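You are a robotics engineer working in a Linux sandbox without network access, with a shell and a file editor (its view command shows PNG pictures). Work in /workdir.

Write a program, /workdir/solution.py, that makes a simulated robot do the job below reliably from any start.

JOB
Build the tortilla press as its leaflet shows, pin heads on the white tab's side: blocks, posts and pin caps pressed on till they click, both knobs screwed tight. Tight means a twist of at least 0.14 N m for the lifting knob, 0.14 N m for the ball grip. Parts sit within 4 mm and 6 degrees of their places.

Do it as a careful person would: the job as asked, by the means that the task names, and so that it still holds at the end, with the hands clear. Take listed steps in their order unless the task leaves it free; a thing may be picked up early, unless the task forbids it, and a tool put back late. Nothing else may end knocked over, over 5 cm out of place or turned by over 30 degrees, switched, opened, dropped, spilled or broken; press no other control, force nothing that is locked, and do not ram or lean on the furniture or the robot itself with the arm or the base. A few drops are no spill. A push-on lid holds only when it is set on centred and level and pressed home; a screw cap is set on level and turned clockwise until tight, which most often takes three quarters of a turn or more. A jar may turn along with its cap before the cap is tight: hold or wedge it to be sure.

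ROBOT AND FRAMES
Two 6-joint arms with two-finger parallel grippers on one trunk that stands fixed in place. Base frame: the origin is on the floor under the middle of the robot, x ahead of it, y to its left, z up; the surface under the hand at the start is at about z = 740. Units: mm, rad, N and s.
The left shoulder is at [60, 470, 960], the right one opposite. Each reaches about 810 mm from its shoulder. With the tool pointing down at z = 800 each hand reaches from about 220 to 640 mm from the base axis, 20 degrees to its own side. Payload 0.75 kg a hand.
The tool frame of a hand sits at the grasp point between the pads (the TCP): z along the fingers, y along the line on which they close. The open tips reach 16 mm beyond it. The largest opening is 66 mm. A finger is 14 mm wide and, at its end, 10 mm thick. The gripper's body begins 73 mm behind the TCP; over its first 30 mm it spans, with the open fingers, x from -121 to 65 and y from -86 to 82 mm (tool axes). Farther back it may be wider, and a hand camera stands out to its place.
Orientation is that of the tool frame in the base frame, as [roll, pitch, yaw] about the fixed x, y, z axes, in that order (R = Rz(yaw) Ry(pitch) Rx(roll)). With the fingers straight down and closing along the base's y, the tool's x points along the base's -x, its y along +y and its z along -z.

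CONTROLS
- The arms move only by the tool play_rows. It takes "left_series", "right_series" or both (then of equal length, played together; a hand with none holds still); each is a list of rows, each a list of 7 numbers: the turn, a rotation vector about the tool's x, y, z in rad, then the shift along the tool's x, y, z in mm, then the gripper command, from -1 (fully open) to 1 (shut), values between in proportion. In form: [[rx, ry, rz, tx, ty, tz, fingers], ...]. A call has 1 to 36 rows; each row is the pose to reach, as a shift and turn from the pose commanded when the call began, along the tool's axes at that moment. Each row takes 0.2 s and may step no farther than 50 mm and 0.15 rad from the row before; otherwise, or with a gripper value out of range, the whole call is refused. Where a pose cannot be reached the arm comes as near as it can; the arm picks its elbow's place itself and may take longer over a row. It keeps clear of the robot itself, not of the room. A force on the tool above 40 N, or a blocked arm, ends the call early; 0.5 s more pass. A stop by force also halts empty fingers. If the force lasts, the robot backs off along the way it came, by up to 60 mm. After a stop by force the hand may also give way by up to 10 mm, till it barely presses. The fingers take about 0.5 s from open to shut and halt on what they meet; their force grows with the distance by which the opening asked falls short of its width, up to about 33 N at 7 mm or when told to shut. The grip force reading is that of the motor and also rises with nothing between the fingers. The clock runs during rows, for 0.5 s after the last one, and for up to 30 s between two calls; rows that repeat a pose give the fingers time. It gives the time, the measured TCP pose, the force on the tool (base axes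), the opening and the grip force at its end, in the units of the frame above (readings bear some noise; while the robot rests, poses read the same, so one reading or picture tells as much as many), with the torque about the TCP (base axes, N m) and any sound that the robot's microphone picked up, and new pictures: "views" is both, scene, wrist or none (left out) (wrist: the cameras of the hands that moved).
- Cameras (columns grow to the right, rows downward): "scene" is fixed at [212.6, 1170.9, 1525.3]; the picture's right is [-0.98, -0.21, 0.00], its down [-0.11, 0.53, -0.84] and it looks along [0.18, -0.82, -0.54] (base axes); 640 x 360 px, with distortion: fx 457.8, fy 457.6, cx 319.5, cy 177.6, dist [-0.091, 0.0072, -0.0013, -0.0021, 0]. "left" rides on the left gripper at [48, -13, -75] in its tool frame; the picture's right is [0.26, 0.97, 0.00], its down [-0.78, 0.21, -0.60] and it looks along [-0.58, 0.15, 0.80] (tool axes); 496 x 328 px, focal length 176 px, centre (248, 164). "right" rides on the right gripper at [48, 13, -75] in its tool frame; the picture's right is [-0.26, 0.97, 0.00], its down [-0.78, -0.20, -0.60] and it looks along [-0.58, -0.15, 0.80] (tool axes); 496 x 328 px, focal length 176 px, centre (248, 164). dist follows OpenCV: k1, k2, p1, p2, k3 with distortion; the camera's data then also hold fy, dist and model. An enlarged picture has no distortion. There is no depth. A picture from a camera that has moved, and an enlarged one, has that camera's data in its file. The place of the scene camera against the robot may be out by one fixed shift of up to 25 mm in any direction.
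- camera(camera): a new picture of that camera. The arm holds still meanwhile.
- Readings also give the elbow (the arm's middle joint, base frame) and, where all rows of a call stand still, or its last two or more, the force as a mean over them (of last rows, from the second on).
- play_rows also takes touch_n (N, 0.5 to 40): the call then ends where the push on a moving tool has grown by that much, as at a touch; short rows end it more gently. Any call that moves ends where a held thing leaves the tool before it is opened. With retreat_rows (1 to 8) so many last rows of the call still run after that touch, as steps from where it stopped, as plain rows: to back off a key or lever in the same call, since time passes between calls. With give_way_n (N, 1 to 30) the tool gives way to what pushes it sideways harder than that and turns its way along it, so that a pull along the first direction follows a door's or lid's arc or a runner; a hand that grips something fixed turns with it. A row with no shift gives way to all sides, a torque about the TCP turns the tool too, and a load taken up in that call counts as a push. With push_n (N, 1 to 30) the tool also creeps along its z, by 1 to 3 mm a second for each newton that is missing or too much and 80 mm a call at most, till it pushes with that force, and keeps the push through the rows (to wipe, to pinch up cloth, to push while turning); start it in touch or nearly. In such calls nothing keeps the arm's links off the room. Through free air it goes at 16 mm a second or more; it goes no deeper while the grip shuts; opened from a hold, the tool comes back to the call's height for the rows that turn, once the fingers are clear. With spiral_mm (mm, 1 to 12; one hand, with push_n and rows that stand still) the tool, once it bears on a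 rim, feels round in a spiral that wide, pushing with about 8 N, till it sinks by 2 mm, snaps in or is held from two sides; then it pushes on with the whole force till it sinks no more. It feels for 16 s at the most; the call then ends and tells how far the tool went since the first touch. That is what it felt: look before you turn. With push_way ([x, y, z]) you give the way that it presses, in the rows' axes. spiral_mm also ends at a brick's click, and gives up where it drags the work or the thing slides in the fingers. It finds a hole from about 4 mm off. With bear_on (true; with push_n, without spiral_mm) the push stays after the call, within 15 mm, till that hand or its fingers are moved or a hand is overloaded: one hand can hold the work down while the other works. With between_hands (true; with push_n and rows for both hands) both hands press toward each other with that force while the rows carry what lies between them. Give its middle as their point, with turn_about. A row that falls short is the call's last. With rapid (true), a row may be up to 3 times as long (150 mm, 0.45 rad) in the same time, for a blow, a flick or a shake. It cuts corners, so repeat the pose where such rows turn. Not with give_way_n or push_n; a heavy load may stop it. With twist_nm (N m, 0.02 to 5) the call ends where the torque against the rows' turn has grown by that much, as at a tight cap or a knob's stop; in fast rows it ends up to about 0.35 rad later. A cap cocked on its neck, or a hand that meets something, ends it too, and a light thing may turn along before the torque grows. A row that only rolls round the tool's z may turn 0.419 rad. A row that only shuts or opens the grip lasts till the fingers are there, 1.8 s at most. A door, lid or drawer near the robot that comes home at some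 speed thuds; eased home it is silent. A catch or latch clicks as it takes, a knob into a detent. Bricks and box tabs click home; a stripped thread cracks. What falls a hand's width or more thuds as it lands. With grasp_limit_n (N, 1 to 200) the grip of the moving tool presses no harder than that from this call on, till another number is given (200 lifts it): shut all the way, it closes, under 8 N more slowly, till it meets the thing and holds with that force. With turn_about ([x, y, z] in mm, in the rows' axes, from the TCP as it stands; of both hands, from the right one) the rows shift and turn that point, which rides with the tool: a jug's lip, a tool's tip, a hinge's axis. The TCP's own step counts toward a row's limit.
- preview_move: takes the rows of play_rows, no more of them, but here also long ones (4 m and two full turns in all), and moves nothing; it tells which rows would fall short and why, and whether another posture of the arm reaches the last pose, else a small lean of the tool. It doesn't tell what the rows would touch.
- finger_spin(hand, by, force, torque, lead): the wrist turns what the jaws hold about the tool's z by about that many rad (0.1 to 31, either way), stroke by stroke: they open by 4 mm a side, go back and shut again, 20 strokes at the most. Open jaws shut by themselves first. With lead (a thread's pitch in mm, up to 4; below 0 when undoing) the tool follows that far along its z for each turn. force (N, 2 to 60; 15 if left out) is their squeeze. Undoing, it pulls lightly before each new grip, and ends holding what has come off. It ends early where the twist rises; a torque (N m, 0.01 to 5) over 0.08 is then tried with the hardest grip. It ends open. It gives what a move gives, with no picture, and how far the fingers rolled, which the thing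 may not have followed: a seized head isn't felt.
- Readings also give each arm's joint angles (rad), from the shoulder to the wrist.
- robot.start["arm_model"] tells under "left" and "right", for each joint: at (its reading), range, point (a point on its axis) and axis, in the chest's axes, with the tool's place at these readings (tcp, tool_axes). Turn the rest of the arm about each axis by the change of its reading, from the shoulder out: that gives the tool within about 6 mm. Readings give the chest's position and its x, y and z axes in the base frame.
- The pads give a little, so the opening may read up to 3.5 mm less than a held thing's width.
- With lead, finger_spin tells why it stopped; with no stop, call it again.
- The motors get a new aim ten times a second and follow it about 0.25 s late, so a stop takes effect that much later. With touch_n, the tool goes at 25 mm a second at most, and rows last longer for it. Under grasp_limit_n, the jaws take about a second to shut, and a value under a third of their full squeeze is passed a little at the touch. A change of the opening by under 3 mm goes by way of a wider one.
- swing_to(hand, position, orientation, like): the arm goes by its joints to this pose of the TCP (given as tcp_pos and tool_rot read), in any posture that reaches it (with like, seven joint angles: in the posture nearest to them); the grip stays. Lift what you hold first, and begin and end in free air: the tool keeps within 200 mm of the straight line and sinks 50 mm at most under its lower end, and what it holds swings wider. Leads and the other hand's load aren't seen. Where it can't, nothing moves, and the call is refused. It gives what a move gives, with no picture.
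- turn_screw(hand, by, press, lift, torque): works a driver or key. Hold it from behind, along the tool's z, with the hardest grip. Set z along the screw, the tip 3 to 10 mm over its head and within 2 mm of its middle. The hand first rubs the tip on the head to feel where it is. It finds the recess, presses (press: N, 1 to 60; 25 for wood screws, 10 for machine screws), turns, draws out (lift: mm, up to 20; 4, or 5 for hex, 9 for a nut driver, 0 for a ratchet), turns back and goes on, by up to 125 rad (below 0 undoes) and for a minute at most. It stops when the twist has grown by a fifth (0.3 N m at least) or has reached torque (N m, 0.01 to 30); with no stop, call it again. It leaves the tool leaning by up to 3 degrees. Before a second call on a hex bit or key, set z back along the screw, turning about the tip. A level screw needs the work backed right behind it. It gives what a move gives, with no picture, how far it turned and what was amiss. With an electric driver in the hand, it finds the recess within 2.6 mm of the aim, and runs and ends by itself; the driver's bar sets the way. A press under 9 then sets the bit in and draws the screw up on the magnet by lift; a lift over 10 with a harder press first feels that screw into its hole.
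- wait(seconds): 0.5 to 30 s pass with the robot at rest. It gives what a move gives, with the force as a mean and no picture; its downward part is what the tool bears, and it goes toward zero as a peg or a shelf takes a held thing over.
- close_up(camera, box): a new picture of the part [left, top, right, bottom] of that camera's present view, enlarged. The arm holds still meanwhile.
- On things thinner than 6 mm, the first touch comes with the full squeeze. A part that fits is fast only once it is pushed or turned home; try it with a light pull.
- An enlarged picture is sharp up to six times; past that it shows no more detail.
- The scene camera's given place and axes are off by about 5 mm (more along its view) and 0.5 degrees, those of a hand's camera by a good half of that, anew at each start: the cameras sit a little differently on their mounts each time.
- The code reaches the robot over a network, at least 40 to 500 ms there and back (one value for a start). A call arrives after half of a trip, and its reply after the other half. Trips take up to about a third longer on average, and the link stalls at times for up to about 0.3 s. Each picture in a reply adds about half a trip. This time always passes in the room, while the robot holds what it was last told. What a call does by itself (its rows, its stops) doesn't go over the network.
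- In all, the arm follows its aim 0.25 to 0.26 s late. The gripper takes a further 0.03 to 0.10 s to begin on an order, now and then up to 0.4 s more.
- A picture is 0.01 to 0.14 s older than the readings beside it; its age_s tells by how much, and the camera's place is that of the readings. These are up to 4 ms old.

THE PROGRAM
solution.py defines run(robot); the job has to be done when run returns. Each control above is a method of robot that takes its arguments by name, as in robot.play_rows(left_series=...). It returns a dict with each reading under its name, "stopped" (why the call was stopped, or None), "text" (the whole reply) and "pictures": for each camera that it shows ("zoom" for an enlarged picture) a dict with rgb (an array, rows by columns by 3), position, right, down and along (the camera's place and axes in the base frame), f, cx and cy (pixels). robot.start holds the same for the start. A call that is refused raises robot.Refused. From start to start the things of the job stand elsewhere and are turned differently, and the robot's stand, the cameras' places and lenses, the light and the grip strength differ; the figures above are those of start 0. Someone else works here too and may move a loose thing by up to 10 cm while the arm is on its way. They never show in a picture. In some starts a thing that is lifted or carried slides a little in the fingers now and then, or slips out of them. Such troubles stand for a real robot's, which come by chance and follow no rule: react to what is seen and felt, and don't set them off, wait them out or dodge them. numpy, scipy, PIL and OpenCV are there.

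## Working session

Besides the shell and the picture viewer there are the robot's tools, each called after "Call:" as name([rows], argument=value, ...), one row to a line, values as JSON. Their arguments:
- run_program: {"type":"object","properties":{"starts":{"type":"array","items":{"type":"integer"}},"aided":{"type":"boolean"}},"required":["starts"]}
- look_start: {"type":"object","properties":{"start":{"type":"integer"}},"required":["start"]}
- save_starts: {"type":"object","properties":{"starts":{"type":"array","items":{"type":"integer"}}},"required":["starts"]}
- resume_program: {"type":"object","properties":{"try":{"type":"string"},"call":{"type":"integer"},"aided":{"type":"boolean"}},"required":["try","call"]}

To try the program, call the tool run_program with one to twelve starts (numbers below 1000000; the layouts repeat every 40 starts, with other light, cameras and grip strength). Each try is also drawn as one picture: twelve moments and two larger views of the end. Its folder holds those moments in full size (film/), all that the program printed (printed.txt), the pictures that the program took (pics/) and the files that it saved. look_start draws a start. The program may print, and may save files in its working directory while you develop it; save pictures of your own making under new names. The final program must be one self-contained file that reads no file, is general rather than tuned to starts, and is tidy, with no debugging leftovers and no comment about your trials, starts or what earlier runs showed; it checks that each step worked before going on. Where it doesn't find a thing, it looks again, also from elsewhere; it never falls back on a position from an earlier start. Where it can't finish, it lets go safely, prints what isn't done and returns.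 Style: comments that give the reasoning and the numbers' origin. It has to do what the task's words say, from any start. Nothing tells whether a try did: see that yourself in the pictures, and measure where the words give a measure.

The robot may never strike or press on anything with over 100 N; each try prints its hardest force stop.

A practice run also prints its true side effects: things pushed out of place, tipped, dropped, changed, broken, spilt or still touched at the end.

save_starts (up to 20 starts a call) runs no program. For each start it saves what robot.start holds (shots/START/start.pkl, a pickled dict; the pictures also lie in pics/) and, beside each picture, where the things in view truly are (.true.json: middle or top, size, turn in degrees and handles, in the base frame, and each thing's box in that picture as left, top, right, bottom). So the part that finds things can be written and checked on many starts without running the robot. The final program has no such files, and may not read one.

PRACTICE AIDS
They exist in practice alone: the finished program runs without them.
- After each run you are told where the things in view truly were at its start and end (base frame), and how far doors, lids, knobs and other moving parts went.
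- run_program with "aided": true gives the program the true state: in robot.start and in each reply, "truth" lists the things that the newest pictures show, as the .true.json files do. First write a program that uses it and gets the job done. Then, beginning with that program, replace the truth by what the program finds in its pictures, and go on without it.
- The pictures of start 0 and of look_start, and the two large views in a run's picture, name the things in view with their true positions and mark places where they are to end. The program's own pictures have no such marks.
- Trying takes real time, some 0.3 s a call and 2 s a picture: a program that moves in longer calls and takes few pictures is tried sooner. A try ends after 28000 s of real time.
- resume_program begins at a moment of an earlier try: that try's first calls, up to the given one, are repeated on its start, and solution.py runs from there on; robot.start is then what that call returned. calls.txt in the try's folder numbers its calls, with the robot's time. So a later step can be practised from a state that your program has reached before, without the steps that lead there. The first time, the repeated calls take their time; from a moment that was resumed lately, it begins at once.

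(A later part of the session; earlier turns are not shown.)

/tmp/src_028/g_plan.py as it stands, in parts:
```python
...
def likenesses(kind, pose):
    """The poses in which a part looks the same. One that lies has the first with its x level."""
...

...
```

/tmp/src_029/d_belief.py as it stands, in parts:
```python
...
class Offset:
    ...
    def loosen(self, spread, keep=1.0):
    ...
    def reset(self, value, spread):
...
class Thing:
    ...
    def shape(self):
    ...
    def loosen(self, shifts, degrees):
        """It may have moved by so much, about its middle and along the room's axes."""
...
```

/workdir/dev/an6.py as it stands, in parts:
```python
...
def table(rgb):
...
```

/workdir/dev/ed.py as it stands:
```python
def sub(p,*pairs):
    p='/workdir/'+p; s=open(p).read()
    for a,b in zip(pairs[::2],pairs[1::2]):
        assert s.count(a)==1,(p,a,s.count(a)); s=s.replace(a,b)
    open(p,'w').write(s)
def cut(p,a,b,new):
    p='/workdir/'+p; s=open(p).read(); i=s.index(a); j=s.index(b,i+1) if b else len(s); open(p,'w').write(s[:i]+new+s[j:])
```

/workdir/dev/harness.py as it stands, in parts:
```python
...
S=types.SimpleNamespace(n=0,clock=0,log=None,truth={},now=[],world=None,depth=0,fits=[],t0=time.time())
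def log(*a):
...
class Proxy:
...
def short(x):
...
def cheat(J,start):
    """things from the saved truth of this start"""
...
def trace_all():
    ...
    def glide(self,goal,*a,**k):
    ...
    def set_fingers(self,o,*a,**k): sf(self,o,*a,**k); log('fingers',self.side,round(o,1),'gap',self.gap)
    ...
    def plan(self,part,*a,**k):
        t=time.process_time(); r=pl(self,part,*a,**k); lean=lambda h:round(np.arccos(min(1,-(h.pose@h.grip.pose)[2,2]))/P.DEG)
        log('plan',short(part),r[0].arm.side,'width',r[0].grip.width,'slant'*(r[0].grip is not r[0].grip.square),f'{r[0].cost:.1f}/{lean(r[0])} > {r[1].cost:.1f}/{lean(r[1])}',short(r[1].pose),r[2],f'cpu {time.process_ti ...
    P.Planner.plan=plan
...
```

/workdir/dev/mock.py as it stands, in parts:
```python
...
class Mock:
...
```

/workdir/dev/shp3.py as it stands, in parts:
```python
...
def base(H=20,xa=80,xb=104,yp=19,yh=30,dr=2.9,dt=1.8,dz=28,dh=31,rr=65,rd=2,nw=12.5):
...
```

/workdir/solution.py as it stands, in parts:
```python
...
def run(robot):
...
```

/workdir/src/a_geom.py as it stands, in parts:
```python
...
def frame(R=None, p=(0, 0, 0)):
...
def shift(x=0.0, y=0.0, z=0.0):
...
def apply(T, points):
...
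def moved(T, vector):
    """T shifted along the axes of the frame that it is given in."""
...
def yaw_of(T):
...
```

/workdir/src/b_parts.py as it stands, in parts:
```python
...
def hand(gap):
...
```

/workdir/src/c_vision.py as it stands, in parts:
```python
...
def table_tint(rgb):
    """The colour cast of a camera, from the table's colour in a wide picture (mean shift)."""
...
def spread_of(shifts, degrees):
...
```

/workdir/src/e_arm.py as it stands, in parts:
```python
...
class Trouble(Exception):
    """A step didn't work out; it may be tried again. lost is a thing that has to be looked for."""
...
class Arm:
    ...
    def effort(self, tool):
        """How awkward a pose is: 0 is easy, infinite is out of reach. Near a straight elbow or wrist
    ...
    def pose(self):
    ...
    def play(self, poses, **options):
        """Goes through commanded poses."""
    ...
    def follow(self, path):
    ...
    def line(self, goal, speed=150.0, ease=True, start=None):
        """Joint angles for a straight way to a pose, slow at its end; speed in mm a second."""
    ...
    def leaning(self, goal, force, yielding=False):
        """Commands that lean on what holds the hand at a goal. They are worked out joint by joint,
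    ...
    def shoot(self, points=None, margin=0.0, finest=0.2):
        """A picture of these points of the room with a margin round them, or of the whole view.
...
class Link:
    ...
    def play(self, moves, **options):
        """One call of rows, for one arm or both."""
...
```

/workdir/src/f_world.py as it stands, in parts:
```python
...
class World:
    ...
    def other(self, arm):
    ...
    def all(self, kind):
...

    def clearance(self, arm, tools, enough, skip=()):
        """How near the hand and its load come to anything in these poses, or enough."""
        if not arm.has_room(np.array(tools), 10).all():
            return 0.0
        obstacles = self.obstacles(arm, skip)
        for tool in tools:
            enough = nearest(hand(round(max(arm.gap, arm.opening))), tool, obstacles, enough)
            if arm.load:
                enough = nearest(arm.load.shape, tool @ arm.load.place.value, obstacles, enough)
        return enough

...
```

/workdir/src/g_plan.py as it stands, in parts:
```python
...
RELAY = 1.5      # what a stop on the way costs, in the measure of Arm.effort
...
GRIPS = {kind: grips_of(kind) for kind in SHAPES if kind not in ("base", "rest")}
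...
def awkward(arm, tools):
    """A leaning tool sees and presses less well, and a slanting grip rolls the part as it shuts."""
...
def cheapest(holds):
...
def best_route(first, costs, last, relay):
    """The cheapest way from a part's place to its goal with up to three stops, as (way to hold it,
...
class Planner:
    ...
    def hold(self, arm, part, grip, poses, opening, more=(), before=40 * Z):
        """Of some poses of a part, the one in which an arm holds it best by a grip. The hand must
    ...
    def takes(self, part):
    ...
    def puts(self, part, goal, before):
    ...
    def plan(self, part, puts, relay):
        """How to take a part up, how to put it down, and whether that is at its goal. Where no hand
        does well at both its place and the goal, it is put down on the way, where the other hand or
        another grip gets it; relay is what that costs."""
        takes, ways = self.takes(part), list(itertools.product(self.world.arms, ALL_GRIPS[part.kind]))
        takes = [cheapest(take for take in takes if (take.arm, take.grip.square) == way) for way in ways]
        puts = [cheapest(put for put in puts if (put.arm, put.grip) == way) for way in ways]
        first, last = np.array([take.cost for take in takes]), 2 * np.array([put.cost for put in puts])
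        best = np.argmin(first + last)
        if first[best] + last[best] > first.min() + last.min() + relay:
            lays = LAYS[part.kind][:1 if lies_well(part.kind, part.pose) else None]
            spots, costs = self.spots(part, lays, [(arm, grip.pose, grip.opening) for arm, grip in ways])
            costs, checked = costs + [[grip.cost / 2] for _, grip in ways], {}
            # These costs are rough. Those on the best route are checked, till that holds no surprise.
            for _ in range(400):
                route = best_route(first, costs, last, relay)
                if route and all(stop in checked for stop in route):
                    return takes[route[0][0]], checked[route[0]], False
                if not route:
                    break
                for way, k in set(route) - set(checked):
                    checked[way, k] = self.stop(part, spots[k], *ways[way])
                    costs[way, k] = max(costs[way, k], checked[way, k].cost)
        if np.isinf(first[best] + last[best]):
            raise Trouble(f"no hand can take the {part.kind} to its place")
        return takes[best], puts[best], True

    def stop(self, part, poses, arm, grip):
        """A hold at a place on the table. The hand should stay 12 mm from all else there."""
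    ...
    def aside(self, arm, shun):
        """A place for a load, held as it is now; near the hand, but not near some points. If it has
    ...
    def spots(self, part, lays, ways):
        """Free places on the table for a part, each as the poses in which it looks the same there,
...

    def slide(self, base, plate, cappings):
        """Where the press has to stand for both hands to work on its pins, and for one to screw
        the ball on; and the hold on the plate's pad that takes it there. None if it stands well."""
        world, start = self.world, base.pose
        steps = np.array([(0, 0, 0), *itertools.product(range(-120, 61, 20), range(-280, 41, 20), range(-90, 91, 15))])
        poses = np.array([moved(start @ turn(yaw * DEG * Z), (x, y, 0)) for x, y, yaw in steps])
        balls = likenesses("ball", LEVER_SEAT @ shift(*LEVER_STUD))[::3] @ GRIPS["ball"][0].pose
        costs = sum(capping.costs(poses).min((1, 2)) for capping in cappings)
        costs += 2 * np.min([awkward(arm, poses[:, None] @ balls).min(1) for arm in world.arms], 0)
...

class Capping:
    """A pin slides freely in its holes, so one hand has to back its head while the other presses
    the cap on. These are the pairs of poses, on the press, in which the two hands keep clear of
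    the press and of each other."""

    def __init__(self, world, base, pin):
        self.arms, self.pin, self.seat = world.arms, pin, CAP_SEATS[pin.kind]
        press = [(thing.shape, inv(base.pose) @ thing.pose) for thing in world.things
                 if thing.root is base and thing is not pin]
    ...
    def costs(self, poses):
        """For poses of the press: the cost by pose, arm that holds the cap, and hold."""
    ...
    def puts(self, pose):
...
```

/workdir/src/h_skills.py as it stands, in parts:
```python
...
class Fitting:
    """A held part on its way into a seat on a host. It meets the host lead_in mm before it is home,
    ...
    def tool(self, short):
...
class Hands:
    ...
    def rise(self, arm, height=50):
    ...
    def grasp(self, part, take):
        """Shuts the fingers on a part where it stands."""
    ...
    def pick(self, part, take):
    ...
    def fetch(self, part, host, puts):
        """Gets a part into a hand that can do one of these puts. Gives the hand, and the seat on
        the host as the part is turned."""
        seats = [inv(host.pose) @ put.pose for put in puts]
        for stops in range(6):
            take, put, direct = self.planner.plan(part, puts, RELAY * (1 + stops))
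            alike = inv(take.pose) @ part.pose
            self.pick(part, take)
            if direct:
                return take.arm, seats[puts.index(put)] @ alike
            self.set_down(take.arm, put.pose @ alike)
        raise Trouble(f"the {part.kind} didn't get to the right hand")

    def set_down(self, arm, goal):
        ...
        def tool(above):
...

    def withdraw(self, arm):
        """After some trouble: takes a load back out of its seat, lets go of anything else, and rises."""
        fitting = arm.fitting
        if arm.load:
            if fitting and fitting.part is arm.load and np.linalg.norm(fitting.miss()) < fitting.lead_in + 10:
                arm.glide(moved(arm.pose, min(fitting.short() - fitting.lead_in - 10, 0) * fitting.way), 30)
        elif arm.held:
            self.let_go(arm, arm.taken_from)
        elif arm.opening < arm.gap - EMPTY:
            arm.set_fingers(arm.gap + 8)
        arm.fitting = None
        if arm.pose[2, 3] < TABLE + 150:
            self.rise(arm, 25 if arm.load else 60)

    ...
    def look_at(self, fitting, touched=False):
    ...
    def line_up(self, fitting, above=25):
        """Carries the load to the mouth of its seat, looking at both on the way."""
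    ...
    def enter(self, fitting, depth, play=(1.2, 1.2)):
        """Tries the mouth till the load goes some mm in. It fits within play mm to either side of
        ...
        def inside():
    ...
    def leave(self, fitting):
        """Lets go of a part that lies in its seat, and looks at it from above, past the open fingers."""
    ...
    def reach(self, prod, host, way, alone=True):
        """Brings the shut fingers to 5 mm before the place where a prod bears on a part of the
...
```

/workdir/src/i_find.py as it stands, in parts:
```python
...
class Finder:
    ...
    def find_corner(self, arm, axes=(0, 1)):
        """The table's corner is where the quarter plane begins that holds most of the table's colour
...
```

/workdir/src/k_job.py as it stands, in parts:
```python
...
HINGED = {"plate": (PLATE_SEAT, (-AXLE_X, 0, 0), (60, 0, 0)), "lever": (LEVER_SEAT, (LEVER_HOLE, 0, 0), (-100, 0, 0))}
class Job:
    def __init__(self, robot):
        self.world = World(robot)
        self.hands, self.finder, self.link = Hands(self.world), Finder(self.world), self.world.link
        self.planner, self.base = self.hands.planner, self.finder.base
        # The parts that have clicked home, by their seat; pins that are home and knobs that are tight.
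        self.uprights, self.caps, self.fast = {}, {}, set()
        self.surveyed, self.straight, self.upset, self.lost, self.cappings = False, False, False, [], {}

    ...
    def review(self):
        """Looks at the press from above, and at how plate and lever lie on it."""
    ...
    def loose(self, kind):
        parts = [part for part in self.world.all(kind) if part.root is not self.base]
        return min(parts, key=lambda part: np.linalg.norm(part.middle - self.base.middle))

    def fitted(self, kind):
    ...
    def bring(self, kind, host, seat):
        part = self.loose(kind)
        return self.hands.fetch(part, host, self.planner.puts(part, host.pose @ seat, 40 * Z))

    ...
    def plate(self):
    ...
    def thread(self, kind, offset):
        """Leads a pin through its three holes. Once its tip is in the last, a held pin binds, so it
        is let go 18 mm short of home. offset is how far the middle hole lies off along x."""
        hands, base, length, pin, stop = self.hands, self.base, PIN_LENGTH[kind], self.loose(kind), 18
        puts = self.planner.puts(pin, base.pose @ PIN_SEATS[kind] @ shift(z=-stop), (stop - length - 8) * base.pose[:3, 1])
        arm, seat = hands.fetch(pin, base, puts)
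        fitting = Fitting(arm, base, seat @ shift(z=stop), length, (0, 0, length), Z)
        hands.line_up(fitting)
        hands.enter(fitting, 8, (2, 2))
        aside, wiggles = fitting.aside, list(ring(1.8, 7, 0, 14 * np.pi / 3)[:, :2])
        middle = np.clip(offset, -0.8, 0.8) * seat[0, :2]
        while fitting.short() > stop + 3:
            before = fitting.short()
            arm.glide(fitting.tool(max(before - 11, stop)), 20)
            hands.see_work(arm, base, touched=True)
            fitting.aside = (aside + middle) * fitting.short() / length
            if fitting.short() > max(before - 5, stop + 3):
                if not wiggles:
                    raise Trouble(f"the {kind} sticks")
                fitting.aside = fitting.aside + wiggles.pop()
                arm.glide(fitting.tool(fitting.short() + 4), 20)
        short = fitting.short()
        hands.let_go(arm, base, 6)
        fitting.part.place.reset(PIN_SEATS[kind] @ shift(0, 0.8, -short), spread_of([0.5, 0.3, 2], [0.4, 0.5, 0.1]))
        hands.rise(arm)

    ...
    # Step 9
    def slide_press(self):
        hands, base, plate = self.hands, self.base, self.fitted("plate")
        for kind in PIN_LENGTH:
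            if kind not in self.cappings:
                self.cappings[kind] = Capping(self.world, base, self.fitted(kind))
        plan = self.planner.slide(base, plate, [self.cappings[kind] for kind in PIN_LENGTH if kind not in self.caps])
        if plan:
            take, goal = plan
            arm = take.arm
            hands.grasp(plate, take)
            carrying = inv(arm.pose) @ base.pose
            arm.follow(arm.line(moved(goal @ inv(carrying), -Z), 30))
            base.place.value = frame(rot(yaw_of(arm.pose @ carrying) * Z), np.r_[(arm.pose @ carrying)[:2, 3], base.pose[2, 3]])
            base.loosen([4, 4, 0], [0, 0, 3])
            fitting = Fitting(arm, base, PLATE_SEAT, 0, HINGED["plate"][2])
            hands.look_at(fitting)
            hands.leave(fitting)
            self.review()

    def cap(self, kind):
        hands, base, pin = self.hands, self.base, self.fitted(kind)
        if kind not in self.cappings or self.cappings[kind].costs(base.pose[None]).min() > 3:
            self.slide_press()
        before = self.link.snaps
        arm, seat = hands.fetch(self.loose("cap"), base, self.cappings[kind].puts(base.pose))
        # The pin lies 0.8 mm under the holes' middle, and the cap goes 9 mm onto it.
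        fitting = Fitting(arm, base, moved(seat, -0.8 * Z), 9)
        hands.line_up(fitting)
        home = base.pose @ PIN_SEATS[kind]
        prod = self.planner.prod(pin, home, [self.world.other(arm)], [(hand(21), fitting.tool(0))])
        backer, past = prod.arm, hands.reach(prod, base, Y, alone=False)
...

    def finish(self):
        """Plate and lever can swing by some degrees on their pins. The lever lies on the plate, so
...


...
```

```bash
cd /workdir/dev; cat > dbg1.py <<'E'
import mock
from mock import *
n=int(sys.argv[1]); stop_at=int(sys.argv[2])
World.see=lambda *a,**k:True; World.find_fingers=lambda *a:True
def survey(J): cheat(J,n); a=J.world.arms[1]; a.tint=table_tint(a.shoot().rgb); J.finder.find_corner(a); J.surveyed=True
Job.survey=survey; trace_all(); S.log=open('/tmp/dbg.txt','w')
g=Hands.straddle
def straddle(self,part,take): S.take=take; return g(self,part,take)
Hands.straddle=straddle
def topview(name='/tmp/top.png',marks=()):
    w=S.world; im=np.full((560,900,3),255,np.uint8); f=lambda p:np.int32(np.c_[580-p[:,1],700-p[:,0]])
    cv2.rectangle(im,tuple(f(np.array([w.corner]))[0]),tuple(f(np.array([w.corner+(385,755)]))[0]),(200,200,200))
    for t in w.things:
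        for p in t.shape.pieces: cv2.polylines(im,[cv2.convexHull(f(apply(t.pose,p.corners)))],True,(0,0,0))
    for p,c in marks: cv2.circle(im,tuple(f(np.array([p]))[0]),2,c,-1)
    cv2.imwrite(name,im)
pl=Planner.plan
def plan(self,part,puts,relay):
    if S.n>=stop_at:
        def tr(frame,ev,arg):
            if frame.f_code.co_name!='plan' or 'src' not in frame.f_code.co_filename: return None
            def loc(frame,ev,arg):
                if ev in('return','exception'):
                    L=frame.f_locals; ways=L['ways']; C=L.get('costs'); print('checked',len(L.get('checked',[])),'route',L.get('route'))
                    for i,(a,gr) in enumerate(ways):
                        if np.isfinite(min(L['first'][i],L['last'][i])): print(i,a.side,gr.width,gr.pose[:3,2].round(2),gr.pose[:3,1].round(0),*(f'{x:.2f}' for x in(L['first'][i],L['last'][i])),'' if C is None else np.isfinite(C[i]).sum())
                    m=[]
                    if C is not None:
                        h=len(ways)//2; l,r=np.isfinite(C[:h]).any(0),np.isfinite(C[h:]).any(0); print('left',l.sum(),'right',r.sum(),'both',(l&r).sum())
                        for sel,c in((l,(255,0,0)),(r,(0,0,255)),(l&r,(0,200,0))): m+=[(apply(L['spots'][k][0],part.shape.middle),c) for k in np.flatnonzero(sel)]
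                    topview(f'/tmp/top{n}.png',m); sys.stdout.flush(); os._exit(0)
                return loc
            return loc
        sys.settrace(tr)
    return pl(self,part,puts,relay)
Planner.plan=plan
if __name__=='__main__': run(Proxy(Mock(n)))
E
(python3 dbg1.py 12 116; python3 dbg1.py 1 114) > /tmp/a.txt 2>&1 & python3 dbg1.py 0 250; wait; cat /tmp/a.txt; cd ..; python3 mont.py /tmp/m.png 2 0.8 /tmp/top0.png /tmp/top12.png /tmp/top1.png
```

```text
checked 802 route [(np.int64(68), np.int64(3003)), (np.int64(11), np.int64(3003)), (np.int64(11), np.int64(436)), (np.int64(13), np.int64(436))]
2 left 16 [ 0.    0.91 -0.41] [1. 0. 0.] inf 2.05 2139
13 left 16 [ 0.    0.98 -0.21] [-1.  0.  0.] inf 0.40 2310
14 left 16 [ 0.    0.91 -0.41] [-1.  0.  0.] inf 1.82 1883
41 right 16 [0.   0.98 0.21] [1. 0. 0.] 4.78 inf 249
45 right 16 [0.   0.98 0.21] [-1.  0.  0.] 4.07 inf 315
46 right 16 [0.   0.91 0.41] [-1.  0.  0.] 1.31 inf 230
57 right 16.0 [ 0.  1. -0.] [1. 0. 0.] 6.63 inf 337
60 right 16.0 [0.   0.94 0.34] [1. 0. 0.] 2.70 inf 217
67 right 16.0 [ 0. -1.  0.] [1. 0. 0.] 6.63 inf 337
68 right 16.0 [ 0.   -0.94  0.34] [1. 0. 0.] 0.97 inf 268
left 3686 right 523 both 51
checked 807 route [(np.int64(38), np.int64(1163)), (np.int64(11), np.int64(1163)), (np.int64(11), np.int64(82)), (np.int64(13), np.int64(82))]
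0 left 17 [0. 1. 0.] [1. 0. 0.] inf 14.57 1221
1 left 17 [ 0.    0.98 -0.21] [1. 0. 0.] inf 9.04 1219
2 left 17 [ 0.    0.91 -0.41] [1. 0. 0.] inf 9.55 1073
3 left 17 [ 0.    0.83 -0.56] [1. 0. 0.] inf 12.15 960
13 left 17 [ 0.    0.98 -0.21] [-1.  0.  0.] inf 3.04 1276
14 left 17 [ 0.    0.91 -0.41] [-1.  0.  0.] inf 3.55 1021
15 left 17 [ 0.    0.83 -0.56] [-1.  0.  0.] inf 5.25 747
24 right 17 [0. 1. 0.] [1. 0. 0.] 4.77 inf 143
25 right 17 [ 0.    0.98 -0.21] [1. 0. 0.] 5.07 inf 180
26 right 17 [ 0.    0.91 -0.41] [1. 0. 0.] 3.43 inf 151
27 right 17 [ 0.    0.83 -0.56] [1. 0. 0.] 4.02 inf 157
28 right 17 [ 0.    0.74 -0.67] [1. 0. 0.] 6.90 inf 117
29 right 17 [0.   0.98 0.21] [1. 0. 0.] 5.05 inf 117
31 right 17 [0.   0.83 0.56] [1. 0. 0.] 8.18 inf 93
32 right 17 [0. 1. 0.] [-1.  0.  0.] 1.68 inf 144
33 right 17 [0.   0.98 0.21] [-1.  0.  0.] 1.98 inf 115
35 right 17 [0.   0.83 0.56] [-1.  0.  0.] 5.18 inf 93
37 right 17 [ 0.    0.98 -0.21] [-1.  0.  0.] 2.02 inf 154
38 right 17 [ 0.    0.91 -0.41] [-1.  0.  0.] 0.43 inf 115
39 right 17 [ 0.    0.83 -0.56] [-1.  0.  0.] 0.93 inf 61
40 right 8 [0. 1. 0.] [1. 0. 0.] 1.50 inf 167
41 right 8 [ 0.    0.91 -0.41] [1. 0. 0.] 2.14 inf 133
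43 right 8 [0.   0.91 0.41] [1. 0. 0.] 3.29 inf 105
44 right 8 [0. 1. 0.] [-1.  0.  0.] 1.50 inf 172
45 right 8 [0.   0.91 0.41] [-1.  0.  0.] 3.29 inf 134
47 right 8 [ 0.    0.91 -0.41] [-1.  0.  0.] 2.14 inf 98
left 1593 right 273 both 31
checked 805 route [(np.int64(33), np.int64(1877)), (np.int64(10), np.int64(1877)), (np.int64(10), np.int64(1994)), (np.int64(8), np.int64(1994))]
0 left 17 [0. 1. 0.] [1. 0. 0.] inf 8.96 1528
1 left 17 [ 0.    0.98 -0.21] [1. 0. 0.] inf 9.04 1506
2 left 17 [ 0.    0.91 -0.41] [1. 0. 0.] inf 9.55 1358
3 left 17 [ 0.    0.83 -0.56] [1. 0. 0.] inf 12.17 1192
8 left 17 [0. 1. 0.] [-1.  0.  0.] inf 2.96 1574
13 left 17 [ 0.    0.98 -0.21] [-1.  0.  0.] inf 3.04 1543
14 left 17 [ 0.    0.91 -0.41] [-1.  0.  0.] inf 3.55 1314
15 left 17 [ 0.    0.83 -0.56] [-1.  0.  0.] inf 5.25 1020
24 right 17 [0. 1. 0.] [1. 0. 0.] 4.57 inf 11
25 right 17 [ 0.    0.98 -0.21] [1. 0. 0.] 6.92 inf 11
29 right 17 [0.   0.98 0.21] [1. 0. 0.] 5.05 inf 16
30 right 17 [0.   0.91 0.41] [1. 0. 0.] 6.86 inf 18
32 right 17 [0. 1. 0.] [-1.  0.  0.] 1.49 inf 10
33 right 17 [0.   0.98 0.21] [-1.  0.  0.] 1.98 inf 15
34 right 17 [0.   0.91 0.41] [-1.  0.  0.] 3.86 inf 18
37 right 17 [ 0.    0.98 -0.21] [-1.  0.  0.] 3.92 inf 12
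40 right 8 [0. 1. 0.] [1. 0. 0.] 2.63 inf 11
43 right 8 [0.   0.91 0.41] [1. 0. 0.] 1.70 inf 11
44 right 8 [0. 1. 0.] [-1.  0.  0.] 2.63 inf 11
45 right 8 [0.   0.91 0.41] [-1.  0.  0.] 1.67 inf 14
left 1940 right 73 both 8
```

View /tmp/m.png

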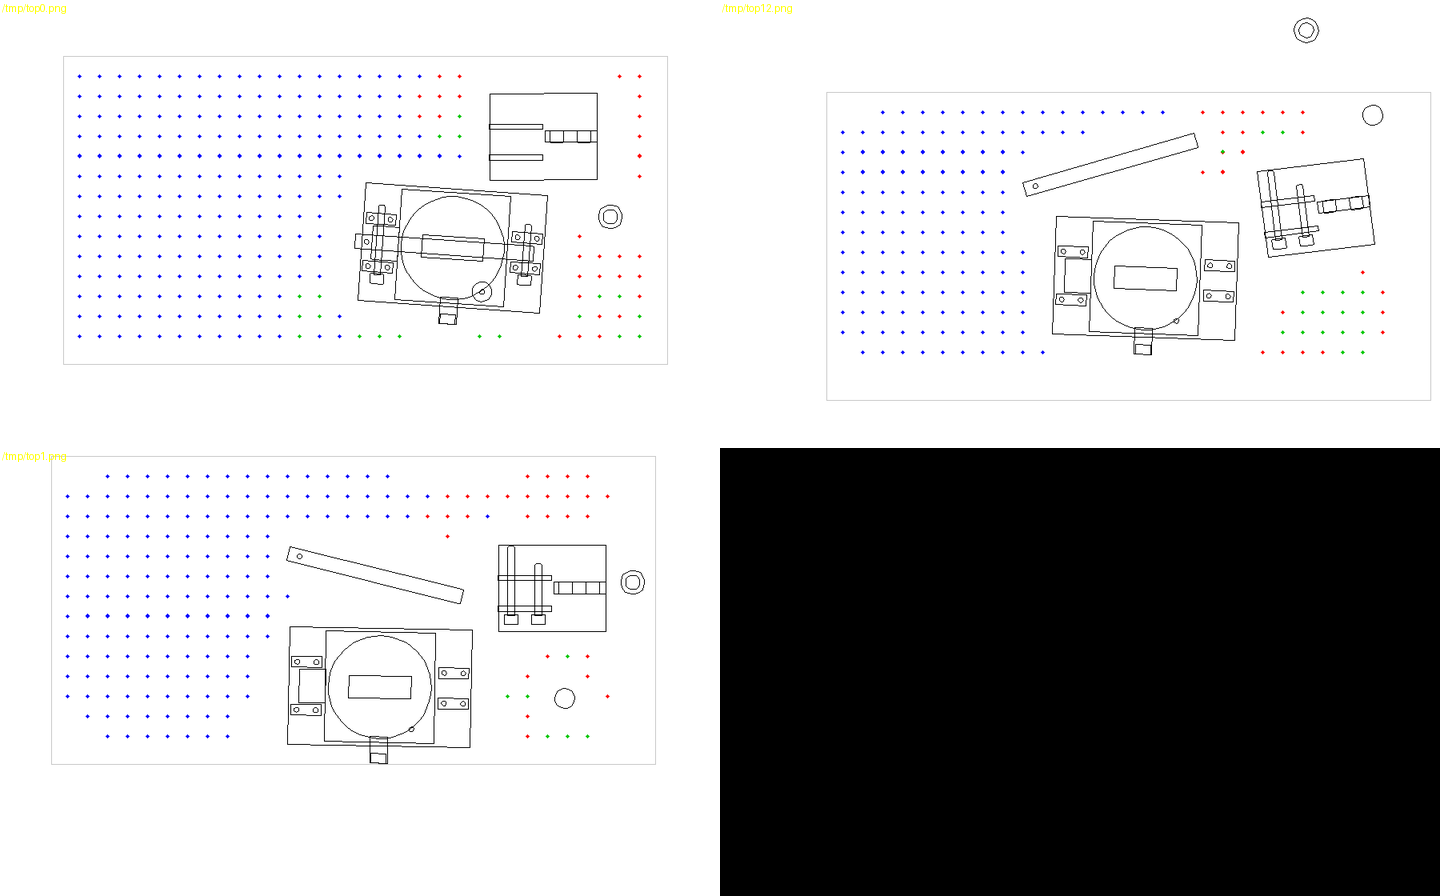

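```bash
cd /workdir/dev; python3 - <<'E'
from ed import *
cut('src/g_plan.py',"            # These costs are rough.","        if np.isinf(first[best] + last[best]):",'''            # These costs are rough. The best route is checked, till it holds no great surprise.
            for count in range(300):
                route = best_route(first, costs, last, relay)
                for way, k in set(route) - set(checked):
                    checked[way, k] = self.stop(part, spots[k], *ways[way])
                worse = [stop for stop in route if checked[stop].cost > costs[stop] + 1 + count / 20]
                for way, k in worse:
                    costs[way, k] = checked[way, k].cost
                    costs[way] += 0.03
                if route and not worse:
                    return takes[route[0][0]], checked[route[0]], False
                if not route:
                    break
''')
E
cat > dbg3.py <<'E'
from dbg1 import *
Planner.plan=pl
sl=Planner.slide
def slide(self,*a):
    def tr(frame,ev,arg):
        if frame.f_code.co_name!='slide' or 'src' not in frame.f_code.co_filename: return None
        def loc(frame,ev,arg):
            if ev in('return','exception'):
                L=frame.f_locals; c=L['costs']; print('stay',L['stay'],'finite',np.isfinite(c).sum(),'best',L['best'][0],L['best'][1] and (L['best'][1][1][:3,3],yaw_of(L['best'][1][1])/DEG))
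                for k in np.argsort(c)[[0,1,2,5,10,50,100,300,599]]: print(L['steps'][k],L['poses'][k][:2,3],c[k].round(1))
                topview(f'/tmp/top{n}.png',[(p[:3,3],(0,0,255)) for p in L['poses'][np.argsort(c)[:600]]]); sys.stdout.flush(); os._exit(0)
            return loc
        return loc
    sys.settrace(tr); return sl(self,*a)
Planner.slide=slide
run(Proxy(Mock(n)))
E
python3 dbg3.py 14 0 & timeout 550 python3 mock.py 0 1 12 2>&1 | uniq -c; wait
```

```text
stay inf finite 545 best inf None
[  20 -220    0] [373.   4.] 4.5
[   0 -200  -15] [353.  24.] 4.6
[  20 -240    0] [373. -16.] 4.7
[ -40 -240    0] [313. -16.] 4.7
[  20 -140   60] [373.  84.] 4.9
[ -20 -180   60] [333.  44.] 5.1
[  20 -180   90] [373.  44.] 5.4
[ 20 -80  30] [373. 144.] 6.3
[-120 -260  -90] [233. -36.] inf
      1 corner [ 245. -254.] base [390. 134.]
      1 The tortilla press is built.
      1 0 382 858 cpu 95
      1 corner [ 305. -239.] base [401. 105.]
      8 cap the long pin: there is no room to slide the press to where both hands reach it
      1 Not done: cap the long pin; cap the short pin; screw the ball grip tight; set plate and lever straight
      1 1 270 586 cpu 71
      1 corner [ 200. -308.] base [352.  48.]
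      1 The tortilla press is built.
      1 12 362 801 cpu 35
```

View /tmp/top14.png

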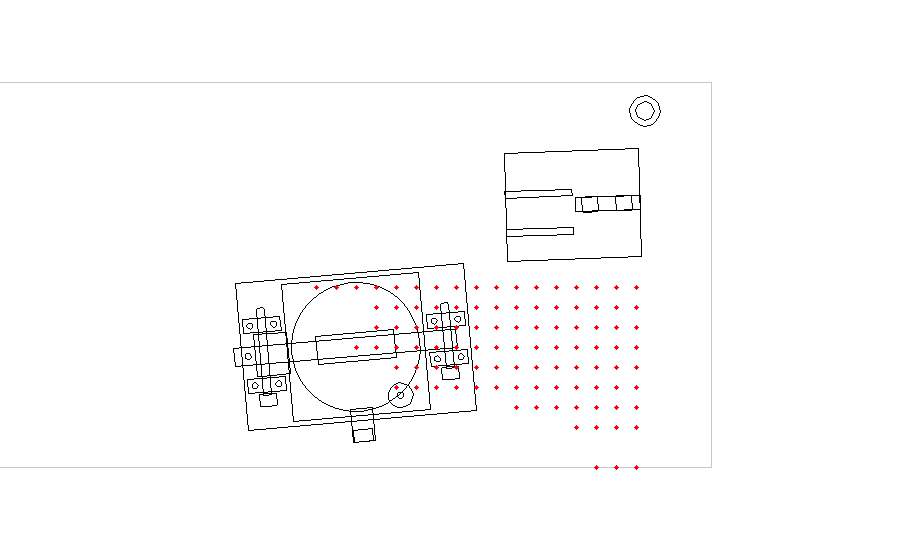

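```bash
cd /workdir/dev; python3 - <<'E'
from ed import *
cut('src/g_plan.py',"    def slide(self, base, plate, cappings):","class Capping:",'''    def cap_puts(self, capping, cap, press):
        """The ways to put a cap on in which the hand meets nothing else on the table."""
        return [put for put in capping.puts(press) if self.hold(put.arm, cap, put.grip, put.pose[None], 21).arm]

    def slide(self, base, plate, cappings):
        """Where the press has to stand for both hands to work on its pins, and for one to screw the
        ball on: the hold on the plate's pad that takes it there, and its poses on the way. None if
        it stands well."""
        world, start = self.world, base.pose
        caps = [part for part in world.all("cap") if part.root is not base]
        steps = np.array([(0, 0, 0), *itertools.product(range(-120, 61, 10), range(-280, 41, 20), range(-90, 91, 10))])
        poses, takes = slid(start, steps), sorted(self.takes(plate), key=lambda take: take.cost)[:10]
        balls = likenesses("ball", LEVER_SEAT @ shift(*LEVER_STUD))[::3] @ GRIPS["ball"][0].pose
        capping = sum(each.costs(poses).min((1, 2)) for each in cappings)
        others = 2 * np.min([awkward(arm, poses[:, None] @ balls).min(1) for arm in world.arms], 0)
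        holding = np.array([take.cost + awkward(take.arm, poses @ plate.place.value @ take.grip.pose) for take in takes])
        # A turn strains the blocks more than a shift does.
        others[1:] += (RELAY + holding.min(0, initial=np.inf) / 2 + np.hypot(*steps.T[:2]) / 250 + np.abs(steps[:, 2]) / 40)[1:]
        # It goes straight, or sideways last, or sideways first. It should stay 12 mm from the rest and
        # 20 mm from the table's edges; the ball can be moved out of the way.
        shares, ways = np.linspace(0, 1, 13)[:, None], {0: None}
        turns = [np.vstack([shares * first, first + shares * (1 - first)]) for first in np.array([(0.5,) * 3, (1, 0, 1), (0, 1, 0)])]
        rest, ball = (world.distances(thing for thing in world.all(kind) if thing.root is not base) for kind in ("rest", "ball"))
        for k in 1 + np.flatnonzero(np.isfinite(capping + others)[1:]):
            options = slid(start, steps[k] * np.array(turns))
            rim = np.swapaxes(options[..., :2, :] @ PRESS_RIM.T, -1, -2)
            edges = np.minimum(rim - world.corner, world.corner + (395, 775) - rim)[..., :-3, :].min((1, 2, 3))
            costs = (np.clip(12 - rest(rim).min((1, 2)), 0, None) / 5) ** 2 + (np.clip(20 - edges, 0, None) / 5) ** 2
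            costs += 2 * RELAY * (ball(rim).min((1, 2)) < 15) + [0, 0.2, 0.2]
            ways[k], others[k] = options[np.argmin(costs)], others[k] + costs.min()
        best, tried = (np.inf, None), 0
        for k in np.argsort(capping + others):
            if capping[k] + others[k] >= min(best[0] - tried / 10, 40):
                break
            take = takes[np.argmin(holding[:, k])] if k else None
            if take and np.isinf(take.arm.effort(ways[k] @ plate.place.value @ take.grip.pose)).any():
                continue
            base.place.value, tried = poses[k], tried + 1
            cost = others[k] + sum(2 * cheapest(self.cap_puts(each, caps[0], poses[k])).cost for each in cappings)
            cost += sum(cheapest(self.takes(cap)).cost for cap in caps) / 2 if cost < best[0] else 0
            base.place.value = start
            if cost < best[0]:
                best = (cost, take and (take, ways[k]))
        if np.isinf(best[0]):
            raise Trouble("there is no room to slide the press to where both hands reach it")
        return best[1]


def slid(pose, steps):
    """A level pose after each of some steps: x, y and a turn in degrees."""
    poses, yaw = np.tile(pose, steps.shape[:-1] + (1, 1)), yaw_of(pose) + steps[..., 2] * DEG
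    poses[..., 0, 0], poses[..., 0, 1], poses[..., 1, 0], poses[..., 1, 1] = np.cos(yaw), -np.sin(yaw), np.sin(yaw), np.cos(yaw)
    poses[..., :2, 3] += steps[..., :2]
    return poses


# Points round the base's board, and last on the tab, which may hang over the table's edge.
PRESS_RIM = np.array([(x, y, 0, 1) for x in np.linspace(-115, 115, 13) for y in np.linspace(-75, 75, 9)
                      if abs(x) == 115 or abs(y) == 75] + [(x, -97, 0, 1) for x in (-11, 0, 11)])


''')
sub('src/f_world.py','''    def clearance(self, arm, tools, enough, skip=()):''','''    def distances(self, things):
        """A function that tells how far points lie from these things, seen from above; negative inside."""
        image = np.ones((660, 400), np.uint8)
        for thing in things:
            outline = cv2.convexHull(np.round((apply(thing.pose, thing.shape.corners)[:, :2] - (100, -500)) / 2).astype(np.int32))
            cv2.fillConvexPoly(image, outline, 0)
        image = 2 * (cv2.distanceTransform(image, cv2.DIST_L2, 5) - cv2.distanceTransform(1 - image, cv2.DIST_L2, 5)).clip(-99, 99)

        def distances(points):
            cells = np.round((points[..., :2] - (100, -500)) / 2).astype(int).clip(0, (399, 659))
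            return image[cells[..., 1], cells[..., 0]]

        return distances

    def clearance(self, arm, tools, enough, skip=()):''')
cut('src/k_job.py',"        plan = self.planner.slide(","    def cap(self, kind):",'''        plan = self.planner.slide(base, plate, [self.cappings[kind] for kind in PIN_LENGTH if kind not in self.caps])
        if plan is None:
            return
        take, way = plan
        arm, rims = take.arm, np.vstack([apply(pose, PRESS_RIM[:, :3]) for pose in way])
        for ball in self.world.all("ball"):
            if ball.root is not base and self.world.distances([ball])(rims).min() < 15:
                hands.move_aside(ball, [(pose[:3, 3], 170) for pose in way[::5]])
        hands.grasp(plate, take)
        carrying, path = inv(arm.pose) @ base.pose, []
        tools = [arm.pose] + [moved(pose @ inv(carrying), -Z) for pose in way[[12, -1]]]
        for start, goal in zip(tools, tools[1:]):
            path += arm.line(goal, 30, start=start)
        try:
            arm.follow(path)
        finally:
            carried_to = arm.pose @ carrying
            base.place.value = frame(rot(yaw_of(carried_to) * Z), np.r_[carried_to[:2, 3], base.pose[2, 3]])
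            base.loosen([4, 4, 0], [0, 0, 3])
        fitting = Fitting(arm, base, PLATE_SEAT, 0, HINGED["plate"][2])
        hands.look_at(fitting)
        hands.leave(fitting)
        self.review()

''')
sub('src/k_job.py','''        before = self.link.snaps
        arm, seat = hands.fetch(self.loose("cap"), base, self.cappings[kind].puts(base.pose))
''','''        before, cap = self.link.snaps, self.loose("cap")
        arm, seat = hands.fetch(cap, base, self.planner.cap_puts(self.cappings[kind], cap, base.pose))
''')
sub('src/h_skills.py','''    def withdraw(self, arm):''','''    def move_aside(self, part, shun):
        take = cheapest(self.planner.takes(part))
        if take.arm is None:
            raise Trouble(f"no hand can take the {part.kind} out of the way")
        self.pick(part, take)
        self.set_down(take.arm, self.planner.aside(take.arm, shun))

    def withdraw(self, arm):''')
E
(timeout 570 python3 mock.py 14 1 4 5 6 7 > /tmp/m0.txt 2>&1 &  timeout 570 python3 mock.py 16 17 18 19 8 9 > /tmp/m1.txt 2>&1; wait); cat /tmp/m0.txt /tmp/m1.txt | uniq -c
```

```text
      1 corner [ 233. -131.] base [353. 224.]
      1 The tortilla press is built.
      1 14 363 793 cpu 97
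      1 corner [ 305. -239.] base [401. 105.]
      1 The tortilla press is built.
      1 1 394 895 cpu 102
      1 corner [ 233. -245.] base [428. 129.]
      1 The tortilla press is built.
      1 4 357 814 cpu 103
      1 corner [ 257. -239.] base [395. 115.]
      1 The tortilla press is built.
      1 5 364 804 cpu 104
      1 corner [ 260. -260.] base [378. 107.]
      1 The tortilla press is built.
      1 6 358 795 cpu 93
      1 corner [ 254. -152.] base [395. 215.]
      1 The tortilla press is built.
      1 16 365 802 cpu 84
      1 corner [ 302. -263.] base [372. 122.]
      1 The tortilla press is built.
      1 17 366 807 cpu 94
      1 corner [305. -98.] base [421. 276.]
      8 cap the short pin: no hand can take the cap to its place
      1 Not done: cap the short pin; screw the ball grip tight; set plate and lever straight
      1 18 251 527 cpu 88
      1 corner [ 242. -266.] base [435. 104.]
      1 The tortilla press is built.
      1 19 356 790 cpu 91
      1 corner [ 269. -251.] base [357. 122.]
      1 The tortilla press is built.
      1 8 381 873 cpu 113
```

```bash
cd /workdir; cat runs/*/trace.txt 2>/dev/null | grep -o "heard[^|]*" | sort | uniq -c; grep -n "####\|plan \|OUT\|slide" /tmp/mock/18.txt | cut -c1-170 | awk '/TROUBLE/{c++} c<1 || (c==1 && /TROUBLE/)' | tail -12; grep -c "OUT OF" /tmp/mock/*.txt; cd dev; python3 dbg1.py 18 235
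```

```text
      7 heard: pop
      1 heard: pop 
      1 heard: pop, pop, pop
     62 heard: snap
229: 161  327.4 #### step lever
230: 161  327.4 plan lever12 left width 20  0.2/0 > 0.1/0 [421.  286.5 802. ]z[0. 0. 1.] True cpu 1.1
251: 175  355.0 #### step pin short pin lever
252: 175  355.0 slide_true  lever (102.50 0 0) (1.30 2)
254: 175  355.0  plan short pin20 left width 17  0.5/24 > 1.2/24 [376. 184. 812.]z[1. 0. 0.] True cpu 0.6
289: 198  409.0 #### step cap long pin
290: 198  409.0 slide_press 
291: 198  409.0  slide  base8 plate9 (Capping Capping)
437: 209  438.6 plan cap21 left width 16.0  2.3/25 > 0.6/20 [440.  279.5 748. ]z[0. 1. 0.] False cpu 2.2
452: 220  460.6 plan cap21 left width 16  0.0/12 > 0.2/12 [440. 128. 774.]z[ 1. -0.  0.] True cpu 0.8
480: 240  503.8 #### step cap short pin
481: 240  503.8 #### TROUBLE Trouble('no hand can take the cap to its place') plan:225 < fetch:134 < cap:359
/tmp/mock/0.txt:0
/tmp/mock/1.txt:0
/tmp/mock/10.txt:0
/tmp/mock/11.txt:0
/tmp/mock/12.txt:0
/tmp/mock/13.txt:0
/tmp/mock/14.txt:0
/tmp/mock/15.txt:0
/tmp/mock/16.txt:0
/tmp/mock/17.txt:0
/tmp/mock/18.txt:0
/tmp/mock/19.txt:0
/tmp/mock/2.txt:0
/tmp/mock/3.txt:0
/tmp/mock/4.txt:0
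/tmp/mock/5.txt:0
/tmp/mock/6.txt:0
/tmp/mock/7.txt:0
/tmp/mock/8.txt:6
/tmp/mock/9.txt:0
/tmp/mock/x.txt:0
checked 0 route []
38 right 16 [ 0.    0.91 -0.41] [1. 0. 0.] inf 3.81 5
49 right 16 [ 0.    0.98 -0.21] [-1.  0.  0.] inf 1.26 2
50 right 16 [ 0.    0.91 -0.41] [-1.  0.  0.] inf 3.81 5
68 right 16.0 [ 0.   -0.94  0.34] [1. 0. 0.] 3.45 inf 9
left 4669 right 26 both 0
```

View /tmp/top18.png

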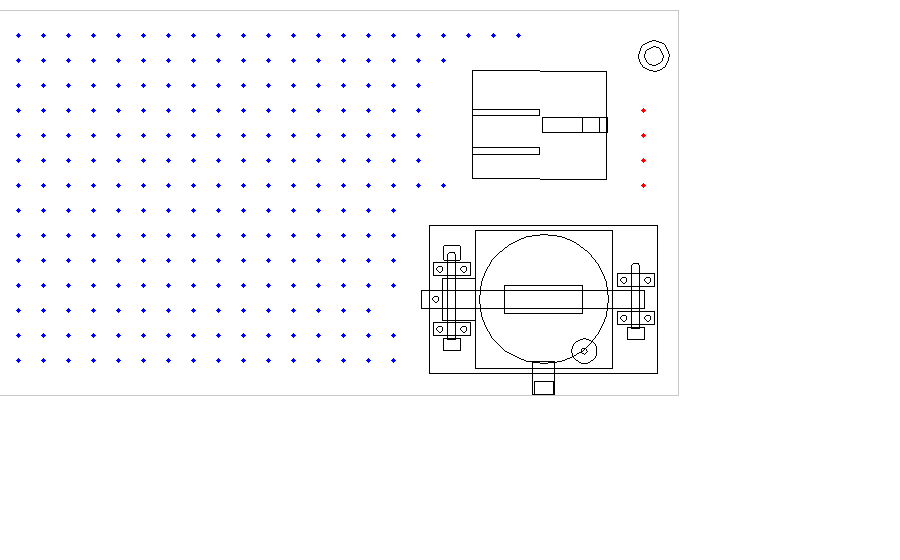

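```bash
cd /workdir/dev; python3 - <<'E'
from ed import *
sub('src/g_plan.py','''                    return takes[route[0][0]], checked[route[0]], False
                if not route:
                    break
        if np.isinf(first[best] + last[best]):
            raise Trouble(f"no hand can take the {part.kind} to its place")
        return takes[best], puts[best], True
''','''                    cost = first[route[0][0]] + sum(costs[stop] + relay / 2 for stop in route) + last[route[-1][0]]
                    return cost, takes[route[0][0]], checked[route[0]], False
                if not route:
                    break
        return first[best] + last[best], takes[best], puts[best], True
''','''"""How to take a part up, how to put it down, and whether that is at its goal. Where no hand
        does well at both its place and the goal, it is put down on the way, where the other hand or
        another grip gets it; relay is what that costs."""''','''"""What it costs to bring a part to its goal, how to take it up, how to put it down, and
        whether that is at the goal. Where no hand does well at both ends, it is put down on the way,
        where the other hand or another grip gets it; relay is what that costs."""''')
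sub('src/h_skills.py','''            take, put, direct = self.planner.plan(part, puts, RELAY * (1 + stops))
''','''            cost, take, put, direct = self.planner.plan(part, puts, RELAY * (1 + stops))
            if np.isinf(cost):
                raise Trouble(f"no hand can take the {part.kind} to its place")
''')
sub('src/g_plan.py','''    def slide(self, base, plate, cappings):
        """Where the press has to stand for both hands to work on its pins, and for one to screw the
        ball on: the hold on the plate's pad that takes it there, and its poses on the way. None if
        it stands well."""
        world, start = self.world, base.pose
        caps = [part for part in world.all("cap") if part.root is not base]
''','''    def slide(self, base, plate, cappings, caps):
        """Where the press has to stand for both hands to put the next cap on, and if it may be the
        other one too: the hold on the plate's pad that takes it there, and its poses on the way.
        None if it stands well."""
        world, start, limits = self.world, base.pose, (np.inf, 12.0)
''','''        balls = likenesses("ball", LEVER_SEAT @ shift(*LEVER_STUD))[::3] @ GRIPS["ball"][0].pose
        capping = sum(each.costs(poses).min((1, 2)) for each in cappings)
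        others = 2 * np.min([awkward(arm, poses[:, None] @ balls).min(1) for arm in world.arms], 0)
''','''        capping = sum(np.minimum(each.costs(poses).min((1, 2)), limit) for each, limit in zip(cappings, limits))
        # Afterwards a hand has to screw the ball on.
        balls = likenesses("ball", LEVER_SEAT @ shift(*LEVER_STUD))[::3] @ GRIPS["ball"][0].pose
        others = 2 * np.min([awkward(arm, poses[:, None] @ balls).min(1) for arm in world.arms], 0)
''')
cut('src/g_plan.py',"        best, tried = (np.inf, None), 0","        if np.isinf(best[0]):\n            raise Trouble(\"there is no room to slide",'''        # What it takes to fetch the caps is worked out for few places, and taken to hold round each.
        best, guesses = (np.inf, None), capping + others
        for tried in range(40):
            k = np.argmin(guesses)
            if guesses[k] >= min(best[0] - tried / 3, 50):
                break
            take, cost = takes[np.argmin(holding[:, k])] if k else None, np.inf
            if not take or np.isfinite(take.arm.effort(ways[k] @ plate.place.value @ take.grip.pose)).all():
                base.place.value = poses[k]
                cost = others[k] + sum(min(self.plan(cap, self.cap_puts(each, cap, poses[k]), RELAY)[0], limit)
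                                       for each, cap, limit in zip(cappings, caps, limits))
                base.place.value = start
            if cost < best[0]:
                best = (cost, take and (take, ways[k]))
            guesses += np.clip(cost - guesses[k], 0, 8) * np.exp(-(((steps - steps[k]) / (50, 50, 30)) ** 2).sum(1))
            guesses[k] = np.inf
''')
cut('src/k_job.py',"    def slide_press(self):","        if plan is None:",'''    def slide_press(self):
        hands, base, plate = self.hands, self.base, self.fitted("plate")
        cappings = [Capping(self.world, base, self.fitted(kind)) for kind in PIN_LENGTH if kind not in self.caps]
        plan = self.planner.slide(base, plate, cappings, self.loose("cap"))
''')
sub('src/k_job.py','''        parts = [part for part in self.world.all(kind) if part.root is not self.base]
        return min(parts, key=lambda part: np.linalg.norm(part.middle - self.base.middle))
''','''        """The parts of a kind that are not on the press yet, the nearest first."""
        parts = [part for part in self.world.all(kind) if part.root is not self.base]
        return sorted(parts, key=lambda part: np.linalg.norm(part.middle - self.base.middle))
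''','        part = self.loose(kind)\n','        part = self.loose(kind)[0]\n','self.loose(kind), 18','self.loose(kind)[0], 18',
'''        self.surveyed, self.straight, self.upset, self.lost, self.cappings = False, False, False, [], {}''','''        self.surveyed, self.straight, self.upset, self.lost = False, False, False, []''',
'''        for ball in self.world.all("ball"):
            if ball.root is not base and self.world.distances([ball])(rims).min() < 15:''','''        for ball in self.loose("ball"):
            if self.world.distances([ball])(rims).min() < 15:''')
cut('src/k_job.py',"    def cap(self, kind):","    def finish(self):",'''    def cap(self, kind):
        hands, base, pin = self.hands, self.base, self.fitted(kind)
        self.slide_press()
        before, cap = self.link.snaps, self.loose("cap")[0]
        arm, seat = hands.fetch(cap, base, self.planner.cap_puts(Capping(self.world, base, pin), cap, base.pose))
        # The pin lies 0.8 mm under the holes' middle, and the cap goes 9 mm onto it.
        fitting = Fitting(arm, base, moved(seat, -0.8 * Z), 9)
        hands.line_up(fitting)
        prod = self.planner.prod(pin, base.pose @ PIN_SEATS[kind], [self.world.other(arm)], [(hand(21), fitting.tool(0))])
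        backer, past = prod.arm, hands.reach(prod, base, Y, alone=False)
        try:
            backer.glide(past(0.5), 20)
            hands.enter(fitting, 5, (1.6, 1.6))
            # Both hands lean on the pin harder and harder. Till it clicks, the cap stands 4 mm farther
            # out; the hands share that, so that neither cap nor head bears on the wood.
            ahead = -1.0
            for force in (4, 7, 10, 13, 16, 19, 22, 25, 28):
                if self.link.snaps > before:
                    break
                self.link.play({arm: arm.leaning(fitting.tool(1), force * fitting.way),
                                backer: backer.leaning(past(ahead), -force * fitting.way, yielding=True)})
                ahead += np.clip(2.5 - fitting.short(), 0, 2)
            self.link.play({each: each.leaning(each.pose, 0 * X, yielding=True) for each in (arm, backer)})
        finally:
            if self.link.snaps > before:
                self.caps[kind] = cap
                cap.holder, arm.held, arm.load = base, None, None
                cap.place.reset(fitting.seat, spread_of(0.7, 0.5))
                arm.set_fingers(arm.gap + 6)
            backer.glide(past(-14))
            hands.rise(backer)
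        if kind not in self.caps:
            raise Trouble(f"the cap doesn't click onto the {kind}")
        hands.rise(arm)

''')
sub('dev/harness.py',"r=pl(self,part,*a,**k); lean=","r0=pl(self,part,*a,**k); r=r0[1:]; lean=","""        log('plan',short(part),r[0].arm.side""","""        if np.isinf(r0[0]): log('plan',short(part),'inf'); return r0
        log('plan',short(part),f'{r0[0]:.1f}',r[0].arm.side""","f'cpu {time.process_time()-t:.1f}'); return r","f'cpu {time.process_time()-t:.1f}'); return r0")
E
grep -B3 -A1 "OUT OF" /tmp/mock/8.txt | cut -c1-160 | head -30
(timeout 570 python3 mock.py 18 14 1 > /tmp/m0.txt 2>&1 &  timeout 570 python3 mock.py 7 9 10 11 > /tmp/m1.txt 2>&1; wait); cat /tmp/m0.txt /tmp/m1.txt | uniq -c
```

```text
 282  638.2  close_in right [284.4 -70.  787.4]z[ 0.56  0.   -0.83] None 0.1/0.0/0.0 [0.  0.1 0.1] trim [-0. -0.  0.  0.  0.  0.] F [0. 0. 0.]
 282  638.2 reach  Hold base8 [0. 1. 0.] alone=False
 282  638.2  travel  left [433.8 -64.2 815.6]z[-0.33 -0.58 -0.74]
 283  638.2   OUT OF REACH left [434.65 -67.77 841.07] [ 0.76  1.32  0.2   0.72  1.42 -1.39]
 284  643.0  OUT OF REACH left [434.63 -68.01 837.19] [ 0.76  1.32  0.22  0.72  1.41 -1.4 ]
 284  645.2  close_in left [433.8 -64.2 785.6]z[-0.33 -0.58 -0.74] None 1.7/-1.8/0.0 [ 1.8 -1.7 -0.1] trim [  0.  14. -14.  -2.  12.  10.] F [0. 0. 0.]
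 285  645.2  OUT OF REACH left [436.06 -69.15 807.6 ] [ 0.76  1.37  0.22  0.73  1.36 -1.43]
 286  647.4  OUT OF REACH left [439.75 -62.05 801.84] [ 0.75  1.37  0.24  0.72  1.36 -1.43]
 286  649.6  close_in left [426.8 -64.2 785.6]z[-0.33 -0.58 -0.74] None 3.9/-1.7/0.8 1.2/-0.5/0.2 [ 0.5 -0.4  1.1] trim [ 0.  2. -2. -0.  2.  2.] F [0. 0. 0.]
--
 291  658.6 both [('right', array([0., 0., 0.]), array([309.3, -75.2, 793.9])), ('left', array([0., 0., 0.]), array([403.2, -66.8, 762.2]))] miss [-5.5 -6.6 -8.
 291  658.6 let_go  right base8 6
 292  659.6  fingers right 21.5 gap 21.5
 293  659.6 OUT OF REACH left [432.29 -67.24 798.68] [ 0.76  1.38  0.23  0.73  1.37 -1.43]
 293  661.6 glide left [435.8 -64.2 785.6]z[-0.33 -0.58 -0.74] left [ 3.1 -3.1  2.3] F [0. 0. 0.] 
 294  661.6 OUT OF REACH left [438.95 -64.73 804.97] [ 0.75  1.37  0.23  0.73  1.37 -1.44]
 294  663.8 glide left [428.1 -54.5 833.3]z[-0.34 -0.58 -0.74] left [ 0.3 -0.2  0.7] F [0. 0. 0.] 
      1 corner [305. -98.] base [421. 276.]
      8 screw the ball grip tight: no hand can take the ball to its place
      1 Not done: screw the ball grip tight; set plate and lever straight
      1 18 305 653 cpu 113
      1 corner [ 233. -131.] base [353. 224.]
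      1 The tortilla press is built.
      1 14 357 790 cpu 106
      1 corner [ 305. -239.] base [401. 105.]
      1 The tortilla press is built.
      1 1 394 890 cpu 134
      1 corner [ 230. -245.] base [418. 113.]
      1 The tortilla press is built.
      1 7 381 843 cpu 120
      1 corner [ 254. -251.] base [427. 119.]
      1 The tortilla press is built.
      1 9 360 819 cpu 112
      1 corner [ 278. -251.] base [451. 108.]
      1 The tortilla press is built.
      1 10 386 888 cpu 129
      1 corner [ 260. -260.] base [354.  96.]
      1 The tortilla press is built.
      1 11 369 843 cpu 94
```

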